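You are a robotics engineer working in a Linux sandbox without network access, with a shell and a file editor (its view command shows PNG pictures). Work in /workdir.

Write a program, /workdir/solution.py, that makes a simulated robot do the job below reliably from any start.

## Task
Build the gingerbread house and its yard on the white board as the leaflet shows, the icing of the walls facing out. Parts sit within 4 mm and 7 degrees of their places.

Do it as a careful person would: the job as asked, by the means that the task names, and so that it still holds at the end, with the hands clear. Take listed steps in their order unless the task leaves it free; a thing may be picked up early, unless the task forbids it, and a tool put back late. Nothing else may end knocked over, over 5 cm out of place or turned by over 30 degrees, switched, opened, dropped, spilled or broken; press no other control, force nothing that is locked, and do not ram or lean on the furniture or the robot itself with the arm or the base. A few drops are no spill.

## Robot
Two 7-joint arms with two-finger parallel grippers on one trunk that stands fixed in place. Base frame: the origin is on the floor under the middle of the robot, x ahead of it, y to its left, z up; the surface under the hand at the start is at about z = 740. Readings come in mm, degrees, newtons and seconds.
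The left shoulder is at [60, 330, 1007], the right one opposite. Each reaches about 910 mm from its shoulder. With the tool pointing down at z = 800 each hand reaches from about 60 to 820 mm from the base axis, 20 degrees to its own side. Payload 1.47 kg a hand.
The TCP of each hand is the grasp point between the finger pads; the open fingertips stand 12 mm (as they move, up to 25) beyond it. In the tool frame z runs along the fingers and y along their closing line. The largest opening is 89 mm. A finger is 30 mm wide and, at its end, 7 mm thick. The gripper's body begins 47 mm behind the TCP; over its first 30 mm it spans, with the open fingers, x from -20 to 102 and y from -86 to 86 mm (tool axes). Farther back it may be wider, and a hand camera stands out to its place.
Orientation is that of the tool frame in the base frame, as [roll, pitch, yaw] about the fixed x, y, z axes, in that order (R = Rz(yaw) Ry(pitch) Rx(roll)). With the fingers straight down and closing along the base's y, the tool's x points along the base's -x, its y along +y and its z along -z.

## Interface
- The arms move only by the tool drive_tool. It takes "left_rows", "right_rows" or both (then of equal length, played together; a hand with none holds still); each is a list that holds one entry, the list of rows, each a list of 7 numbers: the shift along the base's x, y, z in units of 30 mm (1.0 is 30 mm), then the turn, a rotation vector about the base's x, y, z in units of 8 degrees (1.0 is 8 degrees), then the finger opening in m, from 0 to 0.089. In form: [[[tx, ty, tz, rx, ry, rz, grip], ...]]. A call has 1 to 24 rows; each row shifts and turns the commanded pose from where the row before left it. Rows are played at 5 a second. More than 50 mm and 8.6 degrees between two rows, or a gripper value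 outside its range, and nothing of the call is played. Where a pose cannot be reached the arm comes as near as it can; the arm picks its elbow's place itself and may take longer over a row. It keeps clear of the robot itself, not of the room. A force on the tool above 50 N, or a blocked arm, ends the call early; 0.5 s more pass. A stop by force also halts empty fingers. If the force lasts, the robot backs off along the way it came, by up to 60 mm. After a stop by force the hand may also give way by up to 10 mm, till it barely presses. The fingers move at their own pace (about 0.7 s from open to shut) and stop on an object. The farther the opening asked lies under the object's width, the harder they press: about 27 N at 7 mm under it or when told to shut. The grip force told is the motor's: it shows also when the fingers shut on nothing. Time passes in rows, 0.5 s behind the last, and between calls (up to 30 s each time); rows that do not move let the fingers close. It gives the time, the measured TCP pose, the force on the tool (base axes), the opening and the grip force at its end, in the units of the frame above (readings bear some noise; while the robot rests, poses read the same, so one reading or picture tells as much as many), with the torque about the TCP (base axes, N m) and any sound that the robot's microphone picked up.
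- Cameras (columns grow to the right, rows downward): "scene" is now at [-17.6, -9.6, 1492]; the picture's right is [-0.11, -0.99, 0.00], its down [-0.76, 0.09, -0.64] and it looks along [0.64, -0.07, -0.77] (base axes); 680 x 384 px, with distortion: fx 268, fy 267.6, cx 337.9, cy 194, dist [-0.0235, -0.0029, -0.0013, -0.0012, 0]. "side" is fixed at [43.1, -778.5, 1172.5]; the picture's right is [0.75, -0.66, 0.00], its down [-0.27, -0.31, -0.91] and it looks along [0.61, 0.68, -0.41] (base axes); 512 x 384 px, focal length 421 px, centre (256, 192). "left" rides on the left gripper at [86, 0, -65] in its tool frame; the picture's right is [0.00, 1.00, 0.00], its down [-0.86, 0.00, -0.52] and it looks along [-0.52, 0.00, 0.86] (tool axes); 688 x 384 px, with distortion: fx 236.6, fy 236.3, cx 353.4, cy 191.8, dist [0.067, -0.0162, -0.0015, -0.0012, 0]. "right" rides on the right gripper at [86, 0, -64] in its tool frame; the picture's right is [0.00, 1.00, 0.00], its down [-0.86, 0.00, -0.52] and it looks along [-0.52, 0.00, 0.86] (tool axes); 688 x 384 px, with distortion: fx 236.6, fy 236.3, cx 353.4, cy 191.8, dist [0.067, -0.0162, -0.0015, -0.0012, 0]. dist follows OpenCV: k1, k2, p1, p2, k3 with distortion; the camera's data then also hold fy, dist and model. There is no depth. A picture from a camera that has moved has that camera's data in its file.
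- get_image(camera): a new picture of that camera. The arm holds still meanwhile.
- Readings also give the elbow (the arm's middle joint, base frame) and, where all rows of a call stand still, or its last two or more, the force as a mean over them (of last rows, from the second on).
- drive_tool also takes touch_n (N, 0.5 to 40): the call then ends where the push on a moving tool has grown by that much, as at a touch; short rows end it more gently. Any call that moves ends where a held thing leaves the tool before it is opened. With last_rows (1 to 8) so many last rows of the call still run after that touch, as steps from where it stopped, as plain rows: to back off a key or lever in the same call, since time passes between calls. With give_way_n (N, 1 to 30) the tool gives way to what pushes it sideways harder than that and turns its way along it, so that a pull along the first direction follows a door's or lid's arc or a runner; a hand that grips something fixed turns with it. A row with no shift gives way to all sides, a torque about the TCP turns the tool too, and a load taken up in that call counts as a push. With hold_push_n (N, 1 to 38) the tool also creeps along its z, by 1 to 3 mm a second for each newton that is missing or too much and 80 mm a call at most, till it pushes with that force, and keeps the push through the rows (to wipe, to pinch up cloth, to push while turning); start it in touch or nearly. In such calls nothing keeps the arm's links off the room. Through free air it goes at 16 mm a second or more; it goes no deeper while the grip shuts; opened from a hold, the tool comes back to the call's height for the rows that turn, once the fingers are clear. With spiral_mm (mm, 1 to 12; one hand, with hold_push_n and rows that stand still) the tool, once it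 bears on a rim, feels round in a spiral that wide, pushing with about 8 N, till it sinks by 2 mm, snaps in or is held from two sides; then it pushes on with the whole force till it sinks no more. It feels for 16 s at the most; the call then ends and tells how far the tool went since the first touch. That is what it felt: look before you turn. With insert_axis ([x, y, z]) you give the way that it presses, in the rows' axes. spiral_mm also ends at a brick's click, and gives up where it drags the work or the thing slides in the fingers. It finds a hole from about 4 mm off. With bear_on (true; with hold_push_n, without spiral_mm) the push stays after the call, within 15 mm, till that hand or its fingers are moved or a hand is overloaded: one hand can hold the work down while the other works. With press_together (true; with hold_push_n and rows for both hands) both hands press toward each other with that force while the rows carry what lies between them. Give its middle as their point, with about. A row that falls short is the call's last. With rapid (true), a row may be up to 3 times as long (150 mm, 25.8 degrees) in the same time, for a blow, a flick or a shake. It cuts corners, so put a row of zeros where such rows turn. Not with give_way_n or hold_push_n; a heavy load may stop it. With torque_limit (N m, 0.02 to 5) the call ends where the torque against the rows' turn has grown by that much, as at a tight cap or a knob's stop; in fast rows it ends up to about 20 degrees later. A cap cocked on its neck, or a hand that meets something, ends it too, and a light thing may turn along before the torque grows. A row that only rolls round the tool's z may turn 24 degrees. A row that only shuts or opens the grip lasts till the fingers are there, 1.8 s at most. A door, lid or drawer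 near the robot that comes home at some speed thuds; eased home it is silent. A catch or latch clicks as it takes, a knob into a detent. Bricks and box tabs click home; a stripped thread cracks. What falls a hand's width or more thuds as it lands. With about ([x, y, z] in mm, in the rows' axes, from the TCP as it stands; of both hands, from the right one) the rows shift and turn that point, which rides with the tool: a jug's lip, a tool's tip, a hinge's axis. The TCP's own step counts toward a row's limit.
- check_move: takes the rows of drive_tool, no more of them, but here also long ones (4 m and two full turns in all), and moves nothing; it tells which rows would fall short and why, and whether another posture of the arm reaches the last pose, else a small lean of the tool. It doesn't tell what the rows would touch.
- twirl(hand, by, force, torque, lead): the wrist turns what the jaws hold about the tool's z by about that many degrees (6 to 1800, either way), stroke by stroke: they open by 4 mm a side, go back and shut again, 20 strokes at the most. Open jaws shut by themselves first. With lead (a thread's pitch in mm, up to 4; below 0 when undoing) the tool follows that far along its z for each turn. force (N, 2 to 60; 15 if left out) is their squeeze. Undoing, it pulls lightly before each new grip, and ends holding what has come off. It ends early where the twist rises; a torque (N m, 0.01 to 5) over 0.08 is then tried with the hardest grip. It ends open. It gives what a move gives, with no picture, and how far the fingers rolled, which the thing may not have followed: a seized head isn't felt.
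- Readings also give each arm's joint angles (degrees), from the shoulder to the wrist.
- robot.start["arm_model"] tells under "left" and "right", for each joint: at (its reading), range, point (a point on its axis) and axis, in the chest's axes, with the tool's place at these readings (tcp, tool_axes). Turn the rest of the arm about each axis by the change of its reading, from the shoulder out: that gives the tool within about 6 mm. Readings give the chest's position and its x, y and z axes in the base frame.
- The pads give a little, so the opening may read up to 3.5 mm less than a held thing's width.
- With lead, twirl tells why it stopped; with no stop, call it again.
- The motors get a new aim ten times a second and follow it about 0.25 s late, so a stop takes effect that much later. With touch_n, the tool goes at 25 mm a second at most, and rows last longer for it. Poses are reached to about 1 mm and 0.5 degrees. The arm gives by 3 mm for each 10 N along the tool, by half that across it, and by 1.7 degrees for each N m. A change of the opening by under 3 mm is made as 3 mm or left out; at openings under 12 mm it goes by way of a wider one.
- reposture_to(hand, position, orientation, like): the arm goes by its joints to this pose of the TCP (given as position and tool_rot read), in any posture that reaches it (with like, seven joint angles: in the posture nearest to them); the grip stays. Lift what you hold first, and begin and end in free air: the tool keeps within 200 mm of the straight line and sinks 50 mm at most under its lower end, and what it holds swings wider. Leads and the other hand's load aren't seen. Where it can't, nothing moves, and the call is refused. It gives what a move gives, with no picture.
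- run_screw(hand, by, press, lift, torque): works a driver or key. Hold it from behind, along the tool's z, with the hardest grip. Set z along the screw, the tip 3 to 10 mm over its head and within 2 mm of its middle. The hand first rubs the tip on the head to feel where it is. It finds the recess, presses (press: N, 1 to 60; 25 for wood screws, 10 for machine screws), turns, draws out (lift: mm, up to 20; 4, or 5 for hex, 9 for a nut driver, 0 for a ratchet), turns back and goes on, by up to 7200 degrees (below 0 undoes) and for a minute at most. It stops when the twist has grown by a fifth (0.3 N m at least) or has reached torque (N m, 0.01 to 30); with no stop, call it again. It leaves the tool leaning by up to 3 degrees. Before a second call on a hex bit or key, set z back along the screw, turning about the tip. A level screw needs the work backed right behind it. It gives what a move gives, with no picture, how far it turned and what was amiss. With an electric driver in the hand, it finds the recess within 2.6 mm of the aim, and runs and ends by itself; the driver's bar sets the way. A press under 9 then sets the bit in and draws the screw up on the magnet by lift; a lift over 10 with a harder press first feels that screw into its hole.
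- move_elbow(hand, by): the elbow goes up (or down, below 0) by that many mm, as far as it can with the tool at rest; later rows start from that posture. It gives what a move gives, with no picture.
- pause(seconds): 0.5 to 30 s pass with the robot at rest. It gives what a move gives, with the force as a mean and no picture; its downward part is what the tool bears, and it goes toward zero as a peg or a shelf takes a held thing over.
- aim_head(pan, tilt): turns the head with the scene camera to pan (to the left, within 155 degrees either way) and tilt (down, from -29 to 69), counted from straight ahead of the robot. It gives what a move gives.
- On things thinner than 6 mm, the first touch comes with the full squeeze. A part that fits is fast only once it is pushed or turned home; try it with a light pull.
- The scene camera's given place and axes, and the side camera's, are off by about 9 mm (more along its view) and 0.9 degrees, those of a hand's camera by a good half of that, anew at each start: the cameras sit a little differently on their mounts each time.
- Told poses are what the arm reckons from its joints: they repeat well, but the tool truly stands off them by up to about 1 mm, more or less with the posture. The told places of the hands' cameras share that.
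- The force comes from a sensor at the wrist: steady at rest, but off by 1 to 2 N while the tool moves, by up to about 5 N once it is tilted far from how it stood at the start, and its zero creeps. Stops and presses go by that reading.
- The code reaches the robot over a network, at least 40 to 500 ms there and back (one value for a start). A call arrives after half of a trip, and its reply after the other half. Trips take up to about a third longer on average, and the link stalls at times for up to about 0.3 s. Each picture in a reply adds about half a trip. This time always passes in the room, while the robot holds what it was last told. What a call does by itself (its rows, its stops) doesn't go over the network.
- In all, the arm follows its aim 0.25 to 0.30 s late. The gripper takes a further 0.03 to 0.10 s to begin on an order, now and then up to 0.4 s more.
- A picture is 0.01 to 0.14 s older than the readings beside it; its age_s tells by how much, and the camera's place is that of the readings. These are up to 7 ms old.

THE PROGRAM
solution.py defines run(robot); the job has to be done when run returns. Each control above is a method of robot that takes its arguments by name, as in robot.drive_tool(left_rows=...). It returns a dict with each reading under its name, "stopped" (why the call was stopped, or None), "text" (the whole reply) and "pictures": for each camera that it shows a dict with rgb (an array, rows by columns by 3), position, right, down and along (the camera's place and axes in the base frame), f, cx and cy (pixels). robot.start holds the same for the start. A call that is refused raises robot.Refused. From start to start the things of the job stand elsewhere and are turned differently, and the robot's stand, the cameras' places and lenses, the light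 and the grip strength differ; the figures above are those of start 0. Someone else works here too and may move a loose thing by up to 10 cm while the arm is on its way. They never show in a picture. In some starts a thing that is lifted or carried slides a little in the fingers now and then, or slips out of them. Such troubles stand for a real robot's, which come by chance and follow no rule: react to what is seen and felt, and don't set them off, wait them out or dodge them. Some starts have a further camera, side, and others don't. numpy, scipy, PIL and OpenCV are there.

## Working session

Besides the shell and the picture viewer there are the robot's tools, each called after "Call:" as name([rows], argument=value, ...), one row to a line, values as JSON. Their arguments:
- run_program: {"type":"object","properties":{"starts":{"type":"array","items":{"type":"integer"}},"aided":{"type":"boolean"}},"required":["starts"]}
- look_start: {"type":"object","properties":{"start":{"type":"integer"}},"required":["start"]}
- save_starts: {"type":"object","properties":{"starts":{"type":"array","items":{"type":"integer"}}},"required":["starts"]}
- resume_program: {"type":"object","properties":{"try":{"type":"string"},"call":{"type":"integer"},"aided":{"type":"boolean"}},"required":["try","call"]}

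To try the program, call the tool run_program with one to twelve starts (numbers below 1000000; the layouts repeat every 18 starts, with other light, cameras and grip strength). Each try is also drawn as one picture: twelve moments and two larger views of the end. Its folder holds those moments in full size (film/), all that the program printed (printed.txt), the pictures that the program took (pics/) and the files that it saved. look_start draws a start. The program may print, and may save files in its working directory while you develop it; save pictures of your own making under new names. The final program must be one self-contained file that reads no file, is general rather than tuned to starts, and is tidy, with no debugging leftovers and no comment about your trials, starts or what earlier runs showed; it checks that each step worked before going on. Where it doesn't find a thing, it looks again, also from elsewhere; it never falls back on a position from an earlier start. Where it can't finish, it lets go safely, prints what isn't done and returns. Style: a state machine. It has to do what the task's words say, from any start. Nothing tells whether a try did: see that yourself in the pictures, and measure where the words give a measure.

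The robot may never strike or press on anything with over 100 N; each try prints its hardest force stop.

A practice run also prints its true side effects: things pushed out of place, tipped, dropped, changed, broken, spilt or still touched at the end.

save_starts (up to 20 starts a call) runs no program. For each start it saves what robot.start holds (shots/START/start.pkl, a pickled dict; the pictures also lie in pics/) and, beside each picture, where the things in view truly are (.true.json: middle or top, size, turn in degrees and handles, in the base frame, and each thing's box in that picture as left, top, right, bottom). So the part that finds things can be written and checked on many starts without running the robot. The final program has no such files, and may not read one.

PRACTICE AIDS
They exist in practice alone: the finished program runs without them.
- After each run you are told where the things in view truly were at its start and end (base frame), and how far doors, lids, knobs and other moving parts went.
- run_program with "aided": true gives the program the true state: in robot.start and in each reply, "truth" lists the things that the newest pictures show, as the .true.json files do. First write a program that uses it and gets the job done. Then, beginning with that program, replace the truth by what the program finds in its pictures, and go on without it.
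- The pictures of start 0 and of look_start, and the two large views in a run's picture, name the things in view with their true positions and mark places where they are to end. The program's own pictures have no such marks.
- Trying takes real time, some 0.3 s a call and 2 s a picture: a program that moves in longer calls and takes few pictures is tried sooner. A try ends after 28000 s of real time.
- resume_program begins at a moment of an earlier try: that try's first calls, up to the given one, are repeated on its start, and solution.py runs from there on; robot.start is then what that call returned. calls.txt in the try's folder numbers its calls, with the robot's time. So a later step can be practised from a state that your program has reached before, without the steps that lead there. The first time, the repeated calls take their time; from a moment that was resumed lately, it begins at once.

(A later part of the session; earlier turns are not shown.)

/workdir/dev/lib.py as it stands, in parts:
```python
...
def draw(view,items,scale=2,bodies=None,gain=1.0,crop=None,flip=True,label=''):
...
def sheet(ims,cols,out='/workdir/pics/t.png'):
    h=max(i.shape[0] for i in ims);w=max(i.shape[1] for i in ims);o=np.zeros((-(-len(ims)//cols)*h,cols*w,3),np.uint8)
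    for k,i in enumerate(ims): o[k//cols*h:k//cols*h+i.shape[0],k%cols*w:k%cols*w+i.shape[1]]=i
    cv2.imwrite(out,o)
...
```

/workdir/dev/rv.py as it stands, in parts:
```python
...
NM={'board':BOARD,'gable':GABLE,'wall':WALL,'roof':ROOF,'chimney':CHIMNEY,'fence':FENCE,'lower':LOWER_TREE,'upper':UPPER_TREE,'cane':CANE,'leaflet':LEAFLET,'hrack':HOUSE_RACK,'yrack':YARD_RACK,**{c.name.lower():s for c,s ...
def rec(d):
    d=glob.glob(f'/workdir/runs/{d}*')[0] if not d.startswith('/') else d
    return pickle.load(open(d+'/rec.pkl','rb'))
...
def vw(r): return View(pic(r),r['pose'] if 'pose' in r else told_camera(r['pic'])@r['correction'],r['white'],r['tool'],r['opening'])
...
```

```bash
cd /workdir; ./sm 016; ./lg 016_start5 . 90
```

```text
== 016_start5

#560 left candy cane: R3.1 c a i(10)(1) Tch[3>2] Tch[2>1] SEEK
#602 left candy cane: R5.1 c a nr i(10)(-0) Tch[2>4] Tch[2>1] SEEK
#640 left candy cane: R3.9 c a i(1) Tch[2>2] Tch[2>2] SEEK
#681 left candy cane: R4.5 c nr RETREAT c Tca[3>4] SHOW Tsh[6>0] c a nr i(1) Tch[2>4] Tch[2>1] SEEK
#728 left candy cane: R3.7 c a i(0) Tch[3>5] Tch[2>2] SEEK
#768 left candy cane: R4.2 c a nr i(9)(1) Tch[2>3]
#788 right candy cane: R3.9 c a i(10)(10) SHOW c a i(10)(0) Tch[2>9] Tch[2>1] SEEK
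#846 red gumdrop: R6.4 c a i(-1) Tch Tch SEEK
#886 red gumdrop: FINISH END 1835s calls 888 pics 121 cpu 334
0s #560 PLAN left candy cane
    right cost 3.1 w7.8 to left candy cane grasp [10.   0.  81.9] [ 0.  0. -1.] cam [1. 0. 0.] cpu 4.6
0s #560 APPROACH 
    seen cane v[0] s0.68 c0.46 n90 [ 0.7 -0.  -0.1  0.1  0.2  0. ] err[ 0.9  0.  -1. ] tilt 0/2
      reg left candy cane a rack [ 596.9 -277.   781. ] [-0.0, 0.0, 1.0]
1071s #562 GRASP 
      grip 0.0 -> 7.5 28.1 N F [-0.5 -0.7 -0.1]
    learn cane v[1] s0.56 c0.09 n179 [ 2.9  0.  -0.3  0.  -0.9 -0. ] err[ 3.1 -0.1 -0.2] tilt 1/2
1082s #571 CARRY 
    meas cane v[2] s0.54 c0.07 n232 err[ 2.6 -0.2 -0.6] tilt 1/2 | -0.00 [  2.    0.   24.3   0.  -10.2   0. ] 
1088s #574 AIM 
    meas cane v[4] s0.51 c0.35 n230 err[ 3.   0.1 -0.6] tilt 1/2 | -0.04 [ -2.4  -0.  -19.3  -0.    1.1  -0. ] 
1091s #576 INSERT 
      push 3.5 [ 1.3 -0.3  9.6 -0.1 -0.4  0. ] op 7.5 touch
      push 7 [ 1.2 -1.1  0.6 -0.2 -0.7 -0.1] op 7.5 touch
1099s #580 RELEASE 
      grip 19.8 -> 19.7 0.2 N F [ 0.  -0.7 -0.3]
1102s #582 CHECK 
    meas cane v[5] s0.55 c0.28 n106 err[-2.6  0.6 -0. ] tilt 1/4 | +0.42 [ 4.7 -0.8  0.9  1.3  3.4  2.5] TAKEN err[1.9 0.6 1. ] tilt 4/4
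      reg left candy cane None [509.8 -16.  782.9] [-0.06, 0.02, 1.0]
    meas cane v[5, 6, 7] s0.54 c0.22 n474 err[-2.4  0.5 -0. ] tilt 1/4 | +0.40 [ 1.4 -0.  -0.6  2.2  7.3  0.2] TAKEN err[-1.1  1.2 -0.7] tilt 8/4
      reg left candy cane None [508.5 -18.9 781.5] [-0.13, 0.04, 0.99]
1108s #587 SEEK left candy cane
      reg left candy cane None [509.9 -15.9 781.7] [-0.02, 0.01, 1.0]
      reg left candy cane None [508.7 -18.2 781.7] [-0.11, 0.04, 0.99]
1147s #602 PLAN left candy cane
    right cost 5.1 w7.8 to left candy cane grasp [17.2  0.  68.8] [-0.3  0.  -0.9] cam [ 0.9  0.  -0.3] cpu 24.0
1147s #602 APPROACH 
    meas cane v[15] s0.79 c0.92 n166 err[-0.7  0.3 -0.4] tilt 6/4 | -0.00 [-0.3 -0.9  0.   0.  -0.  -0.4] 
      reg left candy cane None [509.5 -18.6 781.7] [-0.11, 0.04, 0.99]
1182s #604 GRASP 
      grip 0.0 -> 8.1 27.8 N F [-0.7 -0.7  0.2]
    learn cane v[16] s0.76 c0.58 n172 [ 1.   0.   0.8 -0.   0.1  0. ] err[ 0.3 -0.1  0.3] tilt 7/5
1189s #609 CARRY 
    meas cane v[17] s0.79 c0.67 n198 err[0.5 0.8 0.2] tilt 6/5 | -0.00 [ 2.4 -0.   1.   0.   1.3  0. ] 
1191s #612 AIM 
      NO ROUTE right [509.3 -12.7 880.1 257.3 -19.7   4.5   0. ] [509.9 -13.3 836.4 257.  -19.6   4.5   0. ]
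    meas cane v[19] s0.78 c0.66 n198 err[ 0.6  0.1 -0.5] tilt 0/2 | +0.00 [ 1.4 -0.   0.6  0.   0.5  0. ] 
1195s #614 INSERT 
      push 3.5 [0.2 0.3 9.5 0.1 0.2 0.1] op 8.1 touch
      push 7 [-1.  -0.1 -0.   0.2  0.5  0. ] op 8.1 touch
1203s #618 RELEASE 
      grip 19.8 -> 20.0 0.0 N F [-0.5 -0.8 -0.3]
1206s #620 CHECK 
    meas cane v[20] s0.63 c0.57 n165 err[-2.1 -0.1  0.2] tilt 0/4 | +0.26 [-1.9  0.1 -4.1  0.3  5.2  0.7] TAKEN err[-3.8 -0.  -4.2] tilt 5/4
      reg left candy cane None [508.1 -22.1 778.1] [-0.09, 0.01, 1.0]
    meas cane v[20, 21, 22] s0.56 c0.35 n467 err[-2.   0.1 -0. ] tilt 0/4 | +0.34 [ 1.8 -0.6 -1.  -0.5  6.2 -0.8] TAKEN err[-0.3 -0.1 -1. ] tilt 6/4
      reg left candy cane None [509.  -18.4 781.1] [-0.11, -0.01, 0.99]
1214s #625 SEEK left candy cane
      reg left candy cane None [508.8 -15.5 781.5] [-0.01, 0.0, 1.0]
      reg left candy cane None [508.2 -18.1 781.7] [-0.1, 0.01, 0.99]
1254s #640 PLAN left candy cane
    right cost 3.9 w7.8 to left candy cane grasp [10.   0.  81.9] [ 0.  0. -1.] cam [1. 0. 0.] cpu 10.4
1254s #640 APPROACH 
    meas cane v[30] s0.77 c0.78 n104 err[ 0.2  0.3 -0.3] tilt 6/4 | +0.00 [ 0.4 -0.5  0.1  0.  -0.  -0.1] 
      reg left candy cane None [508.8 -17.8 781.7] [-0.1, 0.01, 0.99]
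1275s #642 GRASP 
      grip 0.0 -> 7.5 28.3 N F [-0.4 -0.6  0.3]
    learn cane v[31] s0.54 c0.67 n202 [ 1.4  0.   1.  -0.  -0.4  0. ] err[1.4 0.6 0.8] tilt 6/4
1284s #649 CARRY 
    meas cane v[32] s0.54 c0.72 n235 err[1.2 0.3 0.2] tilt 6/4 | -0.15 [-24.4   0.  -31.7   0.   34.    0. ] 
1286s #652 AIM 
    meas cane v[34] s0.55 c0.76 n236 err[ 1.1  0.3 -0.1] tilt 1/2 | -0.24 [  0.5   0.  -22.6  -0.   -1.3  -0. ] 
1289s #654 INSERT 
      push 3.5 [-0.7  0.1  1.1  0.1 -0.1 -0. ] op 7.5 touch
1296s #659 RELEASE 
      grip 19.8 -> 19.7 0.1 N F [-0.3 -1.1  0.4]
1300s #661 CHECK 
    meas cane v[35] s0.55 c0.32 n106 err[-2.5  0.7  0.1] tilt 1/4 | +0.34 [ 1.5 -0.1 -2.2  2.   5.2  2.4] TAKEN err[-0.9  1.2 -2.2] tilt 6/4
      reg left candy cane None [508.6 -18.8 780. ] [-0.09, 0.04, 1.0]
    meas cane v[35, 36, 37] s0.55 c0.24 n464 err[-2.4  0.8 -0.3] tilt 1/4 | +0.42 [ 1.5  0.4 -0.5  2.7  6.7  1.4] TAKEN err[-0.8  1.8 -1. ] tilt 7/4
      reg left candy cane None [508.  -18.6 781.2] [-0.12, 0.05, 0.99]
1306s #666 SEEK left candy cane
      reg left candy cane None [509.9 -16.4 781.3] [-0.03, 0.0, 1.0]
      reg left candy cane None [508.6 -18.  781.6] [-0.1, 0.03, 0.99]
1345s #681 PLAN left candy cane
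    right cost 4.5 w7.8 to left candy cane grasp [15.6  0.  70.3] [-0.2  0.  -1. ] cam [ 1.   0.  -0.2] cpu 16.3
1345s #681 APPROACH 
    meas cane v[45] s0.78 c0.77 n149 err[-0.1  1.  -0.4] tilt 6/4 | -0.00 [ 0.  -0.4  0.   0.1 -0.  -0.5] 
      reg left candy cane None [509.  -18.  781.6] [-0.1, 0.03, 0.99]
1372s #683 GRASP 
      grip 0.0 -> 8.1 27.7 N F [-0.2 -0.9  0.1]
    learn cane v[46] s0.80 c0.60 n163 [ 0.1 -0.2  0.3 -0.1  0.1  0. ] err[ 0.1  0.9 -0.2] tilt 6/5
1381s #689 CARRY 
    meas cane v[47] s0.82 c0.68 n189 err[-0.3 -0.5 -0.6] tilt 6/5 | -0.03 [ 3.2 -0.   2.2  0.   1.4  0. ] 
      NO ROUTE right [512.   -9.  833.2 259.5 -15.1   4.8   0. ] [509.7 -14.4 882.9 257.2  -9.9   2.2   0. ]
1381s #690 RETREAT 
1389s #693 CARRY 
    meas cane v[49] s0.66 c0.48 n189 err[-1.6 -0.5 -2.8] tilt 9/11 | +0.08 [ 4.2 -0.   5.4  0.   2.2  0. ] TAKEN err[ 3.7 -0.5  1.5] tilt 8/11
1389s #694 SHOW 
```

```bash
cd /workdir; ./lg 016_start5 "PLAN red" 40; cd dev; python - <<'E'
from rv import *
R=rec('016');ids=[i for i,r in enumerate(R) if r['part']=='red gumdrop'];print(ids)
ims=[]
for i in ids[:7]+ids[8:11]:
    r=R[i];it=[(NM[n],p) for n,p in r['fits'] if n=='red'][-1:] or [(NM['red'],p) for n,p in r['bodies'] if n=='red']
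    ims.append(draw(vw(r),it,3,gain=1.0,crop=(330,400),label=str(i)+r['state']))
sheet(ims,5)
E
```

```text
1716s #846 PLAN red gumdrop
    right cost 6.4 w18 to red gumdrop grasp [ 0.   0.  30.5] [ 0.  0. -1.] cam [1. 0. 0.] cpu 6.4
1716s #846 APPROACH 
    meas red v[106] s0.62 c0.68 n76  | +0.02 [  1.6  -1.7  -0.   -0.   -0.  -34.9] 
      reg red gumdrop None [ 361.7 -159.9  750. ] [0.0, 0.0, 1.0]
1733s #848 GRASP 
      grip 15.0 -> 16.8 3.9 N F [-0.2 -1.5  0.1]
    learn red v[107] s0.59 c0.78 n76 [-0.3 -0.  -0.5  0.  -0.3  0. ] 
1743s #857 CARRY 
    meas red v[108] s0.57 c0.74 n76  | -0.01 [-7.   0.  -4.4  0.  10.2 -0. ] 
1746s #860 AIM 
    meas red v[110] s0.62 c0.69 n76  | +0.04 [-3.7  0.  -1.7  0.  15.7 -0. ] 
1749s #862 INSERT 
      push 3.5 [ 0.7 -0.2 -0.6 -0.2  0.1 -0. ] op 16.8 touch
1753s #864 RELEASE 
      grip 30.0 -> 30.4 0.0 N F [-0.2 -1.3  0.1]
1757s #866 CHECK 
    meas red v[111] s0.23 c0.68 n61  | +0.31 [-4.3 -0.1 -7.6  1.  12.6 11.1] TAKEN 
      reg red gumdrop None [460.  -22.6 758.5] [-0.22, 0.04, 0.98]
    meas red v[111, 112, 113] s0.46 c0.52 n159  | +0.18 [-0.2 -0.8 -4.  -5.4  2.2 -1.4] TAKEN 
      reg red gumdrop None [463.3 -20.9 761.5] [-0.04, -0.09, 0.99]
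1762s #871 SEEK red gumdrop
      reg red gumdrop None [463.1 -20.3 762. ] [0.0, -0.01, 1.0]
      reg red gumdrop None [463.  -20.4 762. ] [0.0, 0.0, 1.0]
1800s #886 PLAN red gumdrop
1800s #886 FINISH 
END 1835s calls 888 pics 121 cpu 334
[106, 107, 108, 109, 110, 111, 112, 113, 114, 115, 116, 117, 118, 119, 120]
```

View /workdir/pics/t.png

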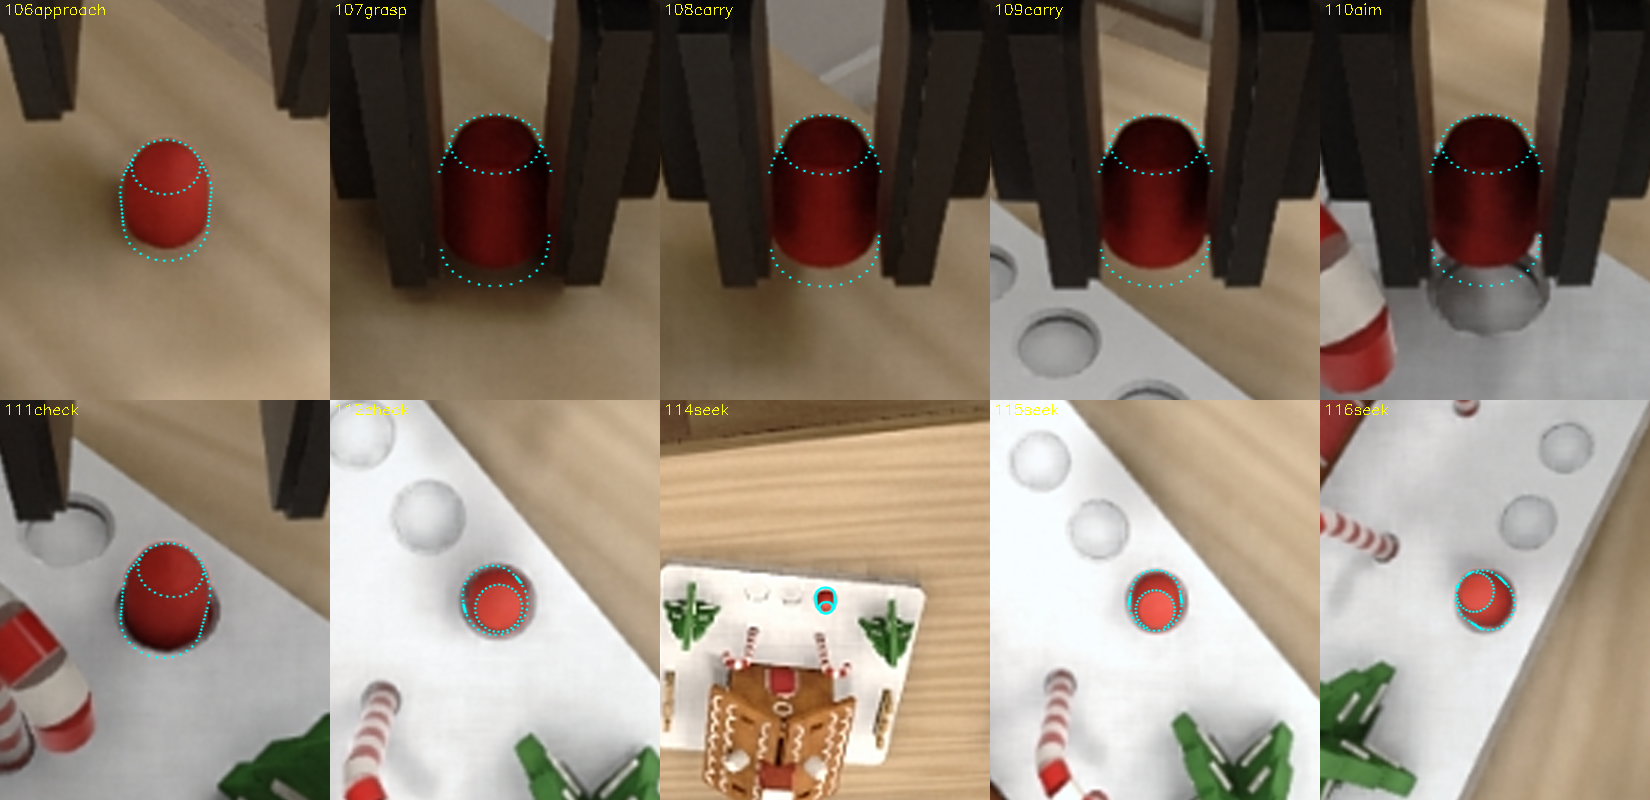

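```bash
cd /workdir; wc -l src/*; cat src/10_geom.py src/20_shapes.py src/25_kit.py
```

```text
   99 src/10_geom.py
  147 src/20_shapes.py
  122 src/25_kit.py
   60 src/27_hand.py
  151 src/30_view.py
   77 src/33_fit.py
  114 src/35_search.py
  155 src/40_arm.py
  184 src/45_table.py
   72 src/50_grasps.py
  123 src/55_plan.py
  164 src/60_eyes.py
  429 src/70_job.py
 1897 total
import collections
import copy
import enum
import functools
import itertools

import cv2
import numpy as np
from scipy.ndimage import gaussian_filter1d
from scipy.optimize import least_squares
from scipy.spatial import cKDTree
from scipy.spatial.transform import Rotation

# ------------------------------------------------------------------ poses
# Millimetres, degrees and newtons throughout. A pose is a 4 x 4 matrix.

X, Y, Z = np.eye(3)


def unit(v):
    v = np.asarray(v, float)
    return v / np.maximum(np.linalg.norm(v, axis=-1, keepdims=True), 1e-9)


def length(v):
    return float(np.linalg.norm(v))


def frame(place=(0, 0, 0), axes=None):
    pose = np.eye(4)
    pose[:3, 3] = place
    if axes is not None:
        pose[:3, :3] = axes
    return pose


def shift(*offset):
    return frame(np.hstack(offset))


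def turn(rotation_vector):
    return frame(axes=cv2.Rodrigues(np.radians(np.asarray(rotation_vector, float)))[0])


def inverse(pose):
    return frame(-pose[:3, 3] @ pose[:3, :3], pose[:3, :3].T)


def apply(pose, points):
    return np.asarray(points, float) @ pose[:3, :3].T + pose[:3, 3]


def transposed(poses):
    return np.swapaxes(poses, -1, -2)


def rotation_of(pose):
    return Rotation.from_matrix(pose[:3, :3]).as_rotvec(degrees=True)


def motion(step):
    """The pose for a shift and a rotation vector, given as six numbers."""
    return shift(step[:3]) @ turn(step[3:])


def step_between(a, b):
    """The six numbers that lead from pose a to pose b, in the axes of a."""
    between = inverse(a) @ b
    return np.r_[between[:3, 3], rotation_of(between)]


def apart(a, b):
    """Distance and angle between two poses."""
    step = step_between(a, b)
    return length(step[:3]), length(step[3:])


def angle_between(a, b):
    return float(np.degrees(np.arccos(np.clip(unit(a) @ unit(b), -1, 1))))


def bearing(v):
    return float(np.degrees(np.arctan2(v[1], v[0])))


def direction(angle):
    return np.array([np.cos(np.radians(angle)), np.sin(np.radians(angle)), 0.0])


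def rested(pose, height):
    """The pose set level at a height."""
    return shift(pose[0, 3], pose[1, 3], height) @ turn(Z * bearing(pose[:3, 0]))


def about(pivot, change):
    """A change, given in the frame of a pivot, in the base frame."""
    return pivot @ change @ inverse(pivot)


# ------------------------------------------------------------------ shapes
# A solid is a list of flat faces, a face a list of loops: its outline
# (anticlockwise as seen from outside) and its holes (clockwise).


def loop_normal(loop):
    return unit(np.cross(loop, np.roll(loop, -1, 0)).sum(0))


def bands(*rings):
    """The faces between successive rings of corners."""
    return [[np.array([low[i - 1], low[i], high[i], high[i - 1]])]
            for low, high in zip(rings, rings[1:]) for i in range(len(low))]


def loft(*rings):
    return [[rings[0][::-1]], [rings[-1]]] + bands(*rings)


def level(outline, z):
    return np.c_[np.array(outline, float), np.full(len(outline), float(z))]


def rectangle(x, y, width, depth):
    return np.array([(1, -1), (1, 1), (-1, 1), (-1, -1)]) * (width / 2, depth / 2) + (x, y)


def circle(x, y, diameter, corners=16):
    return np.array([direction(360 * i / corners)[:2] for i in range(corners)]) * diameter / 2 + (x, y)


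def rounded(width, depth, radius):
    return np.array([centre + radius * direction(90 * (quarter - 1) + angle)[:2]
                     for quarter, centre in enumerate(rectangle(0, 0, width - 2 * radius, depth - 2 * radius))
                     for angle in range(0, 91, 30)])


def box(x, y, z):
    outline = rectangle(np.mean(x), np.mean(y), np.ptp(x), np.ptp(y))
    return loft(level(outline, min(z)), level(outline, max(z)))


def plate(right_half, thickness=7.0):
    """An upright plate in the x-z plane, from the right half of its outline."""
    half = np.array(right_half, float)
    outline = np.vstack([half, (half[half[:, 0] > 0] * (-1, 1))[::-1]])
    return loft(*[np.insert(outline, 1, y, axis=1) for y in (thickness / 2, -thickness / 2)])


def moved(faces, pose):
    return [[apply(pose, loop) for loop in face] for face in faces]


def turned(*profile):
    """A round solid from pairs of diameter and height."""
    return loft(*[level(circle(0, 0, diameter), z) for diameter, z in profile])


class Shape:
    """Solids as samples: along the edges for fitting, over the faces for colour and clearance."""

    def __init__(self, solids, spacing=2.0, bevelled=False):
        self.solids, self.spacing = solids, spacing
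        edges, skin, triangles, open_edges = [], [], [], {}
        for colour, faces in solids:
            for face in faces:
                normal = loop_normal(face[0])
                skin += [(point, normal, colour) for point in self._spread(face, normal, 2 * spacing)]
                for loop in face:
                    triangles += [(loop[0], a, b, normal) for a, b in zip(loop[1:], loop[2:])]
                    for a, b in zip(loop, np.roll(loop, -1, 0)):
                        key = tuple((a + b).round(3))
                        if key in open_edges:
                            other_normal, other_colour = open_edges.pop(key)
                            count = max(1, round(length(b - a) / spacing))
                            edges += [(a + (b - a) * (i + 0.5) / count, unit(b - a), normal, other_normal,
                                       colour != other_colour) for i in range(count)]
                        else:
                            open_edges[key] = normal, colour
        self.edge, self.along, self.normal_a, self.normal_b, painted = map(np.array, zip(*edges))
        self.skin, self.skin_normal, self.skin_colour = map(np.array, zip(*skin))
        self.triangles = np.array(triangles)
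        bend = (self.normal_a * self.normal_b).sum(1)
        self.crease = painted | (bend < 0.8)
        if bevelled:
            self.crease &= (bend < 0.5) | (np.maximum(self.normal_a, self.normal_b)[:, 2] < 0.99)
        self.cloud = np.vstack([self.skin, self.edge[self.crease][::2]])
        self.low, self.high = self.triangles[:, :3].min((0, 1)), self.triangles[:, :3].max((0, 1))
        self.middle = (self.low + self.high) / 2
        self.radius = length(self.high - self.low) / 2

    @staticmethod
    def _spread(face, normal, spacing):
        across = unit(face[0][1] - face[0][0])
        axes = np.array([across, np.cross(normal, across)])
        flat = [((loop - face[0][0]) @ axes.T).astype(np.float32) for loop in face]
        lines = []
        for low, high in zip(flat[0].min(0), flat[0].max(0)):
            count = max(1, round(float(high - low) / spacing))
            lines.append(low + (high - low) * (np.arange(count) + 0.5) / count)
        return [face[0][0] + np.array(spot) @ axes for spot in itertools.product(*lines)
                if sum(cv2.pointPolygonTest(loop, spot, False) > 0 for loop in flat) == 1]

    def tree(self):
        return cKDTree(self.cloud)

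    def distance(self, points):
        """About the least distance of points, in the shape's own frame, from its surface."""
        return float(self.tree.query(points, distance_upper_bound=25)[0].min(initial=25))

    def hides(self, eye, points):
        """Which points lie behind this shape as seen from the eye, all in the shape's own frame."""
        hidden = np.zeros(len(points), bool)
        rays = points - eye
        near = np.linalg.norm(np.cross(unit(rays), self.middle - eye), axis=1) < self.radius
        if near.any():
            front = self.triangles[((eye - self.triangles[:, 0]) * self.triangles[:, 3]).sum(1) > 0]
            a, b, c = (front[:, i] - eye for i in range(3))
            normal, rays = front[:, 3], rays[near]
            winding = np.sign((np.cross(b - a, c - a) * normal).sum(1))
            inside = (rays - 0.8 * unit(rays)) @ normal.T < (a * normal).sum(1)
            for u, v in ((a, b), (b, c), (c, a)):
                inside &= rays @ (np.cross(u, v).T * winding) <= 0
            hidden[near] = inside @ winding > 0
        return hidden


def assembly(*bodies):
    return Shape([(colour, moved(faces, pose)) for shape, pose in bodies for colour, faces in shape.solids], 4.0)


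def pinched(shape, local, ratio):
    """A shape as it looks between the jaws, which press it thinner; local is its pose in the tool frame."""
    squeeze = inverse(local) @ np.diag([1, ratio, 1, 1]) @ local
    return Shape([(colour, moved(faces, squeeze)) for colour, faces in shape.solids], shape.spacing)


def grounded(shape, pose, height=0.0):
    """The pose, lifted or lowered till the shape's lowest point is at a height."""
    return shift(0, 0, height - apply(pose, shape.edge)[:, 2].min()) @ pose


class Colour(enum.IntEnum):
    BISCUIT, PALE, GREEN, WHITE, STRIPED, BRICK, RED, YELLOW, PURPLE, TRAY, OTHER = range(11)


# ------------------------------------------------------------------ the kit
# A part's frame: origin under its middle, x along its width, z up, icing towards -y.
# The board's frame: origin in the middle of its top, x to the right, y to the back.

TABLE = 740.0
BOARD_THICKNESS = 18.0
BOARD_TOP = TABLE + BOARD_THICKNESS
SLOT_DEPTH = 11.0
PITCH = 35.0
APEX = 107.0
TAB_FROM_RIDGE = 33.0
HOUSE_Y = 40.0


def board_faces():
    bevel, top, faces = 1.2, [level(rounded(246, 226, 12), 0)], []

    def recess(outline, grow):
        rings = [level(outline(grow), 0), level(outline(0), -1.7), level(outline(0), -SLOT_DEPTH)]
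        faces.extend(bands(*rings))
        return rings[0]

    holes = [lambda g: rectangle(0, HOUSE_Y, 101 + g, 98 + g)]
    for side in (-1, 1):
        holes += [lambda g, s=side: rectangle(109 * s, HOUSE_Y, 7.8 + g, 61 + g),
                  lambda g, s=side: rectangle(92 * s, -72, 25 + g, 7.8 + g),
                  lambda g, s=side: circle(32 * s, -48, 8.25 + g, 12)]
    top += [recess(hole, 2 * bevel)[::-1] for hole in holes]
    island = recess(lambda g: rectangle(0, HOUSE_Y, 84.8 + g, 82 + g)[::-1], -2 * bevel)
    foot = level(rounded(246, 226, 12), -BOARD_THICKNESS)
    return faces + [top, [island[::-1]], [foot[::-1]]] + bands(foot, top[0])


def gable_faces():
    down, out = direction(-PITCH)[:2], direction(90 - PITCH)[:2]
    tab = [np.array([0, APEX]) + down * (TAB_FROM_RIDGE + along) + out * up
           for along, up in ((7.3, 0), (7.3, 9), (5.3, 11), (-5.3, 11), (-7.3, 9), (-7.3, 0))]
    return plate([(48, 0), (50, 2), (50, 72), *tab, (0, APEX)])


def roof_faces():
    """Lying flat: origin under the knob, x towards the eave, y along the ridge."""
    loops = [rectangle(5.5, 0, 77, 124)] + [rectangle(0, y, 16.5, 9)[::-1] for y in (-45, 45)]
    low, high = [level(loop, 0) for loop in loops], [level(loop, 7) for loop in loops]
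    return [high, [loop[::-1] for loop in low]] + [face for pair in zip(low, high) for face in bands(*pair)]


def cane_solids():
    """The shaft stands on the origin and the hook points along x."""
    spine = [shift(0, 0, 58.5 - 5.6 * i) for i in range(10, 0, -1)]
    spine += [shift(10, 0, 58.5) @ turn(Y * angle) @ shift(-10, 0, 0) for angle in range(0, 181, 30)]
    foot, *rings = [level(circle(0, 0, 4.5, 10), 0)] + [apply(pose, level(circle(0, 0, 7.8, 10), 0)) for pose in spine]
    stripes = [bands(*pair) for pair in zip(rings, rings[1:])]
    return [(Colour.WHITE, [[foot[::-1]]] + bands(foot, rings[0]) + sum(stripes[::2], [])),
            (Colour.TRAY, [[rings[-1]]] + sum(stripes[1::2], []))]


BOARD = Shape([(Colour.WHITE, board_faces())], 3.0, bevelled=True)
GABLE = Shape([(Colour.BISCUIT, gable_faces())])
WALL = Shape([(Colour.BISCUIT, plate([(38, 0), (40, 2), (40, 68)]))])
ROOF = Shape([(Colour.BISCUIT, roof_faces()), (Colour.WHITE, turned((17, 7), (17, 20), (13, 26)))])
CHIMNEY = Shape([(Colour.BRICK, plate([(0, 9.7), (14, 0), (17, 0), (17, 12), (12, 17.5), (12, 41)], 24)),
                 (Colour.WHITE, box((-13.5, 13.5), (-13.5, 13.5), (41, 45)))], 1.5)
FENCE = Shape([(Colour.PALE, plate([(28.5, 0), (30, 1.5), (30, 34), (24, 41), (18, 34), (18, 27), (6, 27),
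                                       (6, 34), (0, 41)]))], 1.5)
LOWER_TREE = Shape([(Colour.GREEN, plate([(10.5, 0), (12, 1.5), (12, 12.5), (27, 12.5), (18.3, 29.7), (21.7, 29.7),
                                          (13, 46.7), (15.5, 46.7), (7.5, 64), (4.2, 64), (4.2, 35.3)]))], 1.5)
UPPER_TREE = Shape([(Colour.GREEN, plate([(4.15, 23), (4.15, 2), (6.15, 0), (27, 0), (18.2, 17.2), (21.7, 17.2),
                                          (13, 34.5), (15.5, 34.5), (2, 68)]))], 1.5)
CANE = Shape(cane_solids(), 1.5)
GUMDROPS = {colour: Shape([(colour, turned((18, 0), (18, 13), (13, 20)))], 1.5)
            for colour in (Colour.RED, Colour.YELLOW, Colour.PURPLE)}
# The turns after which a part is as it was.
SYMMETRIES = {shape: np.array([turn(Z * angle) for angle in np.arange(0, 360, step)])
              for step, shapes in ((360, (GABLE, WALL, ROOF, CANE)), (180, (FENCE, LOWER_TREE, UPPER_TREE, CHIMNEY)),
                                   (22.5, GUMDROPS.values())) for shape in shapes}
# The turns that lay a part onto each side that it can rest on, the upright one first.
SIDES = [turn(tip) for tip in (0 * X, 90 * X, -90 * X, 180 * X, 90 * Y, -90 * Y)]
RESTS = {shape: SIDES[:1 if shape is ROOF else 3 if shape.high[1] < 5 else 6] for shape in SYMMETRIES}


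def rack(width, depth, standing):
    """A rack with its origin in the middle of its top, from the parts that stand in it."""
    holes = [circle(*pose[:2, 3], 9.6, 12) if shape is CANE else
             rectangle(*pose[:2, 3], np.ptp(shape.edge[shape.edge[:, 2] < 11, 0]) + 1.6, 8.6) for shape, pose in standing]
    outline = rectangle(0, 0, width, depth)
    faces = [[level(outline, 0)] + [level(hole[::-1], 0) for hole in holes], [level(outline[::-1], -16)]]
    faces += [face for loop in [outline] + [hole[::-1] for hole in holes] for face in bands(level(loop, -16), level(loop, 0))]
    return Shape([(Colour.PALE, faces)], 3.0)


HOUSE_PARTS = [(GABLE, shift(x, 24, -12)) for x in (62, -62)] + [(WALL, shift(x, -24, -12)) for x in (-62, 62)]
YARD_PARTS = [(shape, shift(x, y, -12)) for shape, y in ((FENCE, -45), (LOWER_TREE, 0), (UPPER_TREE, 45))
              for x in (-40, 40)] + [(CANE, shift(x, 20, -16) @ turn(Z * 90) @ turn(Y * 2)) for x in (-108, 108)]
HOUSE_RACK, YARD_RACK = rack(249, 78, HOUSE_PARTS), rack(249, 129, YARD_PARTS)
RACKED = {HOUSE_RACK: HOUSE_PARTS, YARD_RACK: YARD_PARTS}
RACK_TOP = TABLE + 21
TRAY_FLOOR = TABLE + 5
TRAY_SPANS = {HOUSE_RACK: (-242, 54), YARD_RACK: (-177, 78)}


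def both(name, shape, x, y, z, entry, left=0, right=0):
    return [(f'{side} {name}', shape, shift(x * sign, y, z) @ turn(Z * yaw), entry)
            for side, sign, yaw in (('left', -1, left), ('right', 1, right))]


# The leaflet's steps: each part's name and shape, its place on the board, and how far it slides in.
STEPS = [('door gable', GABLE, shift(0, HOUSE_Y - 45, -SLOT_DEPTH), 12),
         ('window gable', GABLE, shift(0, HOUSE_Y + 45, -SLOT_DEPTH) @ turn(Z * 180), 12),
         *both('wall', WALL, 46.5, HOUSE_Y, -SLOT_DEPTH, 76, -90, 90),
         *[(name, shape, place @ turn(Y * PITCH) @ shift(TAB_FROM_RIDGE, 0, 0), entry)
           for name, shape, place, entry in both('roof', ROOF, 0, HOUSE_Y, APEX - SLOT_DEPTH, 11, 180)],
         ('chimney', CHIMNEY, shift(0, HOUSE_Y, 105.8 - SLOT_DEPTH), 8),
         *both('fence', FENCE, 109, HOUSE_Y, -SLOT_DEPTH, 12, -90, 90),
         *both('lower tree half', LOWER_TREE, 92, -72, -SLOT_DEPTH, 12),
         *both('upper tree half', UPPER_TREE, 92, -72, 1, 52, 90, 90),
         *both('candy cane', CANE, 32, -48, -12, 12, 180),
         *[(f'{colour.name.lower()} gumdrop', shape, shift(x, -92, -2), 3)
           for x, (colour, shape) in zip((-32, 0, 32), GUMDROPS.items())]]
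LEAFLET = Shape([(Colour.WHITE, moved(box((-210, 210), (0, 2), (0, 297)), shift(0, 0, 4) @ turn(X * -30)))], 6.0)
```

```bash
cd /workdir; cat src/45_table.py src/50_grasps.py
```

```text
# ------------------------------------------------------------------ what is on the table

HOVER = 10.0
SEATED_WITHIN = (3.5, 6.0)


def tray(front, back):
    """The tray under a rack, in the rack's frame: its floor and its rims."""
    floor, rim = TRAY_FLOOR - RACK_TOP, TRAY_FLOOR - RACK_TOP + 9
    spans = [((-138, 138), (front, back), (floor - 5, floor))]
    spans += [(x, (front, back), (floor, rim)) for x in ((-138, -132), (132, 138))]
    spans += [((-132, 132), y, (floor, rim)) for y in ((front, front + 6), (back - 6, back))]
    return Shape([(Colour.TRAY, box(*span)) for span in spans], 4.0)


def box_gap(points, low, high):
    beyond = np.maximum(low - points, points - high)
    return np.linalg.norm(np.maximum(beyond, 0), axis=-1) + np.minimum(beyond.max(-1), 0)


def within(shape, a, b, distance, angle):
    """Whether two poses of a shape put its middle and its axes so near to each other."""
    return all(np.less(apart(a @ shift(shape.middle), b @ shift(shape.middle)), (distance, angle)))


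class Thing:
    """Something and where it is believed to be; it rides along with its carrier, if it has one."""

    def __init__(self, name, shape, carrier=None, local=None):
        self.name, self.shape, self.carrier, self.local = name, shape, carrier, local

    @property
    def pose(self):
        under = np.eye(4) if self.carrier is None else self.carrier.pose
        return None if self.local is None or under is None else under @ self.local

    @property
    def middle(self):
        return apply(self.pose, self.shape.middle)

    def put(self, pose, carrier=None):
        self.carrier, self.local = carrier, pose if carrier is None else inverse(carrier.pose) @ pose


class Seat(Thing):
    """A place for a part of some shape. The part goes in along the seat's z and is guided for the last entry mm."""

    def __init__(self, name, shape, carrier, local, entry=0.0):
        super().__init__(name, shape, carrier, local)
        self.entry = entry

    @property
    def axis(self):
        return self.pose[:3, 2]

    def way_out(self):
        """The shift that frees a part from it."""
        return self.axis * (self.entry + HOVER)


class Part(Thing):
    def __init__(self, goal, slot=None):
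        super().__init__(goal.name, goal.shape, *((slot.carrier, slot.local) if slot else ()))
        self.goal, self.seat = goal, slot

    @property
    def done(self):
        return self.seat is self.goal

    def source(self):
        """Its seat, or one made for where it lies."""
        return self.seat or Seat('its former place', self.shape, None, shift(self.pose[:3, 3]), 8.0)

    def lose(self):
        self.carrier = self.local = self.seat = None


class Table:
    """Everything that the robot knows of; the parts are listed in the leaflet's order."""

    def __init__(self):
        self.board, self.leaflet = Thing('board', BOARD), Thing('leaflet', LEAFLET)
        self.racks = [Thing('house rack', HOUSE_RACK), Thing('yard rack', YARD_RACK)]
        self.trays = [Thing('tray', tray(*TRAY_SPANS[rack.shape]), rack, np.eye(4)) for rack in self.racks]
        self.slots = [Seat('a rack', shape, rack, local @ turn(Z * yaw), -local[2, 3])
                      for yaw in (0, 180) for rack in self.racks for shape, local in RACKED[rack.shape]]
        self.parts = []
        for name, shape, place, entry in STEPS:
            taken = [part.seat for part in self.parts]
            slot = next((slot for slot in self.slots if slot.shape is shape and slot not in taken), None)
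            self.parts.append(Part(Seat(name, shape, self.board, place, entry), slot))

    def bodies(self, *without):
        things = [self.board, self.leaflet, *self.racks, *self.trays, *self.parts]
        return [(thing.shape, thing.pose) for thing in things if thing.pose is not None and thing not in without]

    def bodies_at_turn(self, part):
        """The other bodies as they will stand when it is a part's turn."""
        earlier = self.parts[:self.parts.index(part)]
        return self.bodies(part, *earlier) + [(other.shape, other.goal.pose) for other in earlier]

    def load(self, carrier):
        """A carrier with the parts on it as one shape, and the things that make it up."""
        parts = [part for part in self.parts if part.carrier is carrier]
        return assembly((carrier.shape, np.eye(4)), *[(part.shape, part.local) for part in parts]), [carrier, *parts]

    def floor(self, point):
        """The height of the flat top that lies under a point."""
        tops = [(self.board, BOARD_TOP), *((rack, RACK_TOP) for rack in self.racks),
                *((tray, TRAY_FLOOR) for tray in self.trays)]
        return next((height for thing, height in tops if box_gap(
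            apply(inverse(thing.pose), point)[:2], thing.shape.low[:2], thing.shape.high[:2]) < 0), TABLE)

    def free_slots(self, part):
        others = [other.pose for other in self.parts if other is not part and other.pose is not None]
        return [slot for slot in self.slots
                if slot.shape is part.shape and all(apart(slot.pose, pose)[0] > 15 for pose in others)]

    def relays(self, part):
        """Places where a part could wait for another grip: slots for thin parts, else room on the trays or the board."""
        if any(slot.shape is part.shape for slot in self.slots):
            return [slot for slot in self.free_slots(part) if slot is not part.seat]
        spots = [(self.board, (x, -62, 0)) for x in (0, -40, 40) if all(
            other.done for other in self.parts[:self.parts.index(part)])]
        spots += [(tray, (x, tray.shape.low[1] + y, TRAY_FLOOR - RACK_TOP))
                  for y in (55, 100) for x in (0, -70, 70) for tray in self.trays]
        seats = [Seat('a free spot', part.shape, carrier, shift(spot) @ turn(Z * yaw))
                 for carrier, spot in spots for yaw in range(0, 360 // len(SYMMETRIES[part.shape]), 90)]
        points = np.vstack([apply(pose, shape.cloud) for shape, pose in self.bodies(part) + self.bodies_at_turn(part)])
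        return [seat for seat in seats if part.shape.distance(
            apply(inverse(seat.pose), points[points[:, 2] > seat.pose[2, 3] + 2])) > 10]

    def register(self, part, pose):
        """Records a part's measured pose; near a seat it is in that seat, near a rest on a flat top it lies flat."""
        shape, middle = part.shape, apply(pose, part.shape.middle)
        for seat, turned in itertools.product([part.goal, *self.free_slots(part)], SYMMETRIES[shape]):
            if within(shape, seat.pose @ turned, pose, *np.add(SEATED_WITHIN, (0, 12 * (len(SYMMETRIES[shape]) > 2)))):
                part.seat = seat
                return part.put(pose, seat.carrier)
        for rest in RESTS[shape]:
            up = pose[:3, :3] @ rest[2, :3]
            levelled = about(shift(middle), turn(unit(np.cross(up, Z)) * angle_between(up, Z))) @ pose
            lying = grounded(shape, levelled, self.floor(middle))
            if within(shape, lying, pose, 4, 6):
                pose = lying
        part.seat = None
        return part.put(pose)

    def bears(self, part):
        """Whether a finished part stands over this one."""
        low, high = part.shape.low, part.shape.high + 30 * Z
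        return any(box_gap(apply(inverse(part.goal.pose) @ other.pose, other.shape.cloud), low, high).min() < 0
                   for other in self.parts[self.parts.index(part) + 1:] if other.done)


class Obstacles:
    """Distances from the hand, or from what it holds, to the bodies and the table."""

    def __init__(self, bodies):
        self.points = np.vstack([apply(pose, shape.cloud) for shape, pose in bodies])
        self.slabs = []
        for shape, pose in bodies:
            if shape in (BOARD, HOUSE_RACK, YARD_RACK) or shape.skin_colour[0] == Colour.TRAY:
                top = TRAY_FLOOR - RACK_TOP if shape.skin_colour[0] == Colour.TRAY else 0
                self.slabs.append((inverse(pose), shape.low, np.r_[shape.high[:2], top]))

    def above_ground(self, points):
        """The distance of each point from the table and from the flat things on it."""
        gaps = points[..., 2] - TABLE
        for back, low, high in self.slabs:
            gaps = np.minimum(gaps, box_gap(apply(back, points), low, high))
        return gaps

    def hand_gap(self, tool, opening):
        points = apply(inverse(tool), self.points)
        points = points[(np.abs(points - (25, 0, -105)) < (105, 120, 160)).all(1)]
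        return min(hand_gap(opening, points), self.above_ground(apply(tool, hand_corners(round(opening)))).min())

    def load_gap(self, shape, pose):
        points = apply(inverse(pose), self.points)
        points = points[(np.abs(points - shape.middle) < (shape.high - shape.low) / 2 + 25).all(1)]
        return min(shape.distance(points), self.above_ground(apply(pose, shape.edge)).min())


# ------------------------------------------------------------------ grasps

# How the jaws can close on each part: the direction, the middle along it, the width, and a cost
# for holds on thin edges, which are for when no other will do.
FLAT = (Y, 0, 7, 0)
TIERS = [FLAT, (X, 0, 43.4, 3), (X, 0, 31, 3)]
HOLDS = {GABLE: [FLAT, (X, 0, 76.4, 3)], WALL: [FLAT, (X, 0, 80, 5)], FENCE: [FLAT, (X, 0, 60, 5)],
         LOWER_TREE: TIERS, UPPER_TREE: TIERS, CANE: [(Y, 0, 7.8, 0), (X, 0, 7.8, 3)],
         CHIMNEY: [(X, 0, 27, 0), (Y, 0, 27, 0)], **{shape: [(Y, 0, 18, 0)] for shape in GUMDROPS.values()},
         ROOF: [(direction(angle), 0, 17, abs(angle) / 10) for angle in (0, 15, -15, 30, -30)] + [(X, 5.5, 77, 7)]}
JAW_PLAY = 6.0

Grasps = collections.namedtuple('Grasps', 'tool width contact size back cost')


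def open_for(width):
    return min(width + 2 * JAW_PLAY, 89.0)


def shut_for(width):
    """Thin parts take the full squeeze; on the others it would be too hard."""
    return 0.0 if width < 10 else width - 3 if width == 18 else width - 5


def pad_places(touching, blocking, near, palm):
    """Where the pads can lie on a part, from its samples as depth and side in the hand's directions.

    touching holds the samples that each of the two pads can meet, blocking those in the way of the fingers.
    Yields the fingertips' side and depth, the middle of the contact, and its size.
    """
    low, high = np.vstack(touching).min(0), np.vstack(touching).max(0)
    steps = np.maximum((high - low) / (12, 9), (1.5, 3.5))
    for side in (low[1] + high[1]) / 2 + steps[1] * np.arange(-4, 5):
        deepest = min(blocking[np.abs(blocking[:, 1] - side) < PAD_HALF_WIDTH + 2, 0].min(initial=np.inf) - 2,
                      near[np.abs(near[:, 1] - side) < 30, 0].min(initial=np.inf) + palm, high[0] + 14)
        for depth in np.arange(deepest, low[0] + 5, -steps[0])[:14]:
            patches = [spots[(np.abs(spots - (depth - 19.5, side)) < (18.5, PAD_HALF_WIDTH - 1)).all(1)]
                       for spots in touching]
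            if min(map(len, patches)) >= 2:
                yield side, depth, np.vstack(patches).mean(0), min(length(patch.std(0)) for patch in patches)


@functools.lru_cache(None)
def grasps_of(shape):
    """Every way to take a part, in the part's frame; back is how far the hand must go to be clear of it."""
    found = []
    for closing, middle, width, cost in HOLDS[shape]:
        beside = shape.cloud @ closing - middle
        touching = [shape.cloud[np.abs(sign * beside - width / 2) < 0.7] for sign in (-1, 1)]
        blocking = shape.cloud[(np.abs(beside) > width / 2 + 0.8) & (np.abs(beside) < open_for(width) / 2 + 9)]
        tip = max(fingertip(width), fingertip(open_for(width)))
        for angle in range(0, 360, 10):
            approach = apply(turn(closing * angle), -Z)
            axes = np.array([approach, np.cross(closing, approach)])
            for side, depth, contact, size in pad_places([points @ axes.T for points in touching], blocking @ axes.T,
                                                         shape.cloud @ axes.T, tip + 40):
                tool = frame(closing * middle + (depth - tip, side) @ axes, np.c_[axes[1], closing, axes[0]])
                back = max(40, depth - (shape.cloud @ approach).min() + 14)
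                found += [(pose, width, closing * middle + contact @ axes, size, back, cost)
                          for pose in (tool, tool @ turn(Z * 180))]
    return Grasps(*map(np.array, zip(*found)))


def weakness(shape, grasps, pose):
    """How insecure each grasp is for a part that stands or lies in this pose."""
    down, lever = -pose[2, :3], shape.skin.mean(0) - grasps.contact
    twist = np.abs((np.cross(lever, down) * grasps.tool[:, :3, 1]).sum(1))
    off_centre = np.abs(((grasps.contact - grasps.tool[:, :3, 3]) * grasps.tool[:, :3, 0]).sum(1))
    top_heavy = np.maximum(6 - lever @ down, 0)
    return grasps.cost / 2 + (8 + 0.4 * twist) / (grasps.size + 0.5) + top_heavy / 25 + off_centre / 40
```

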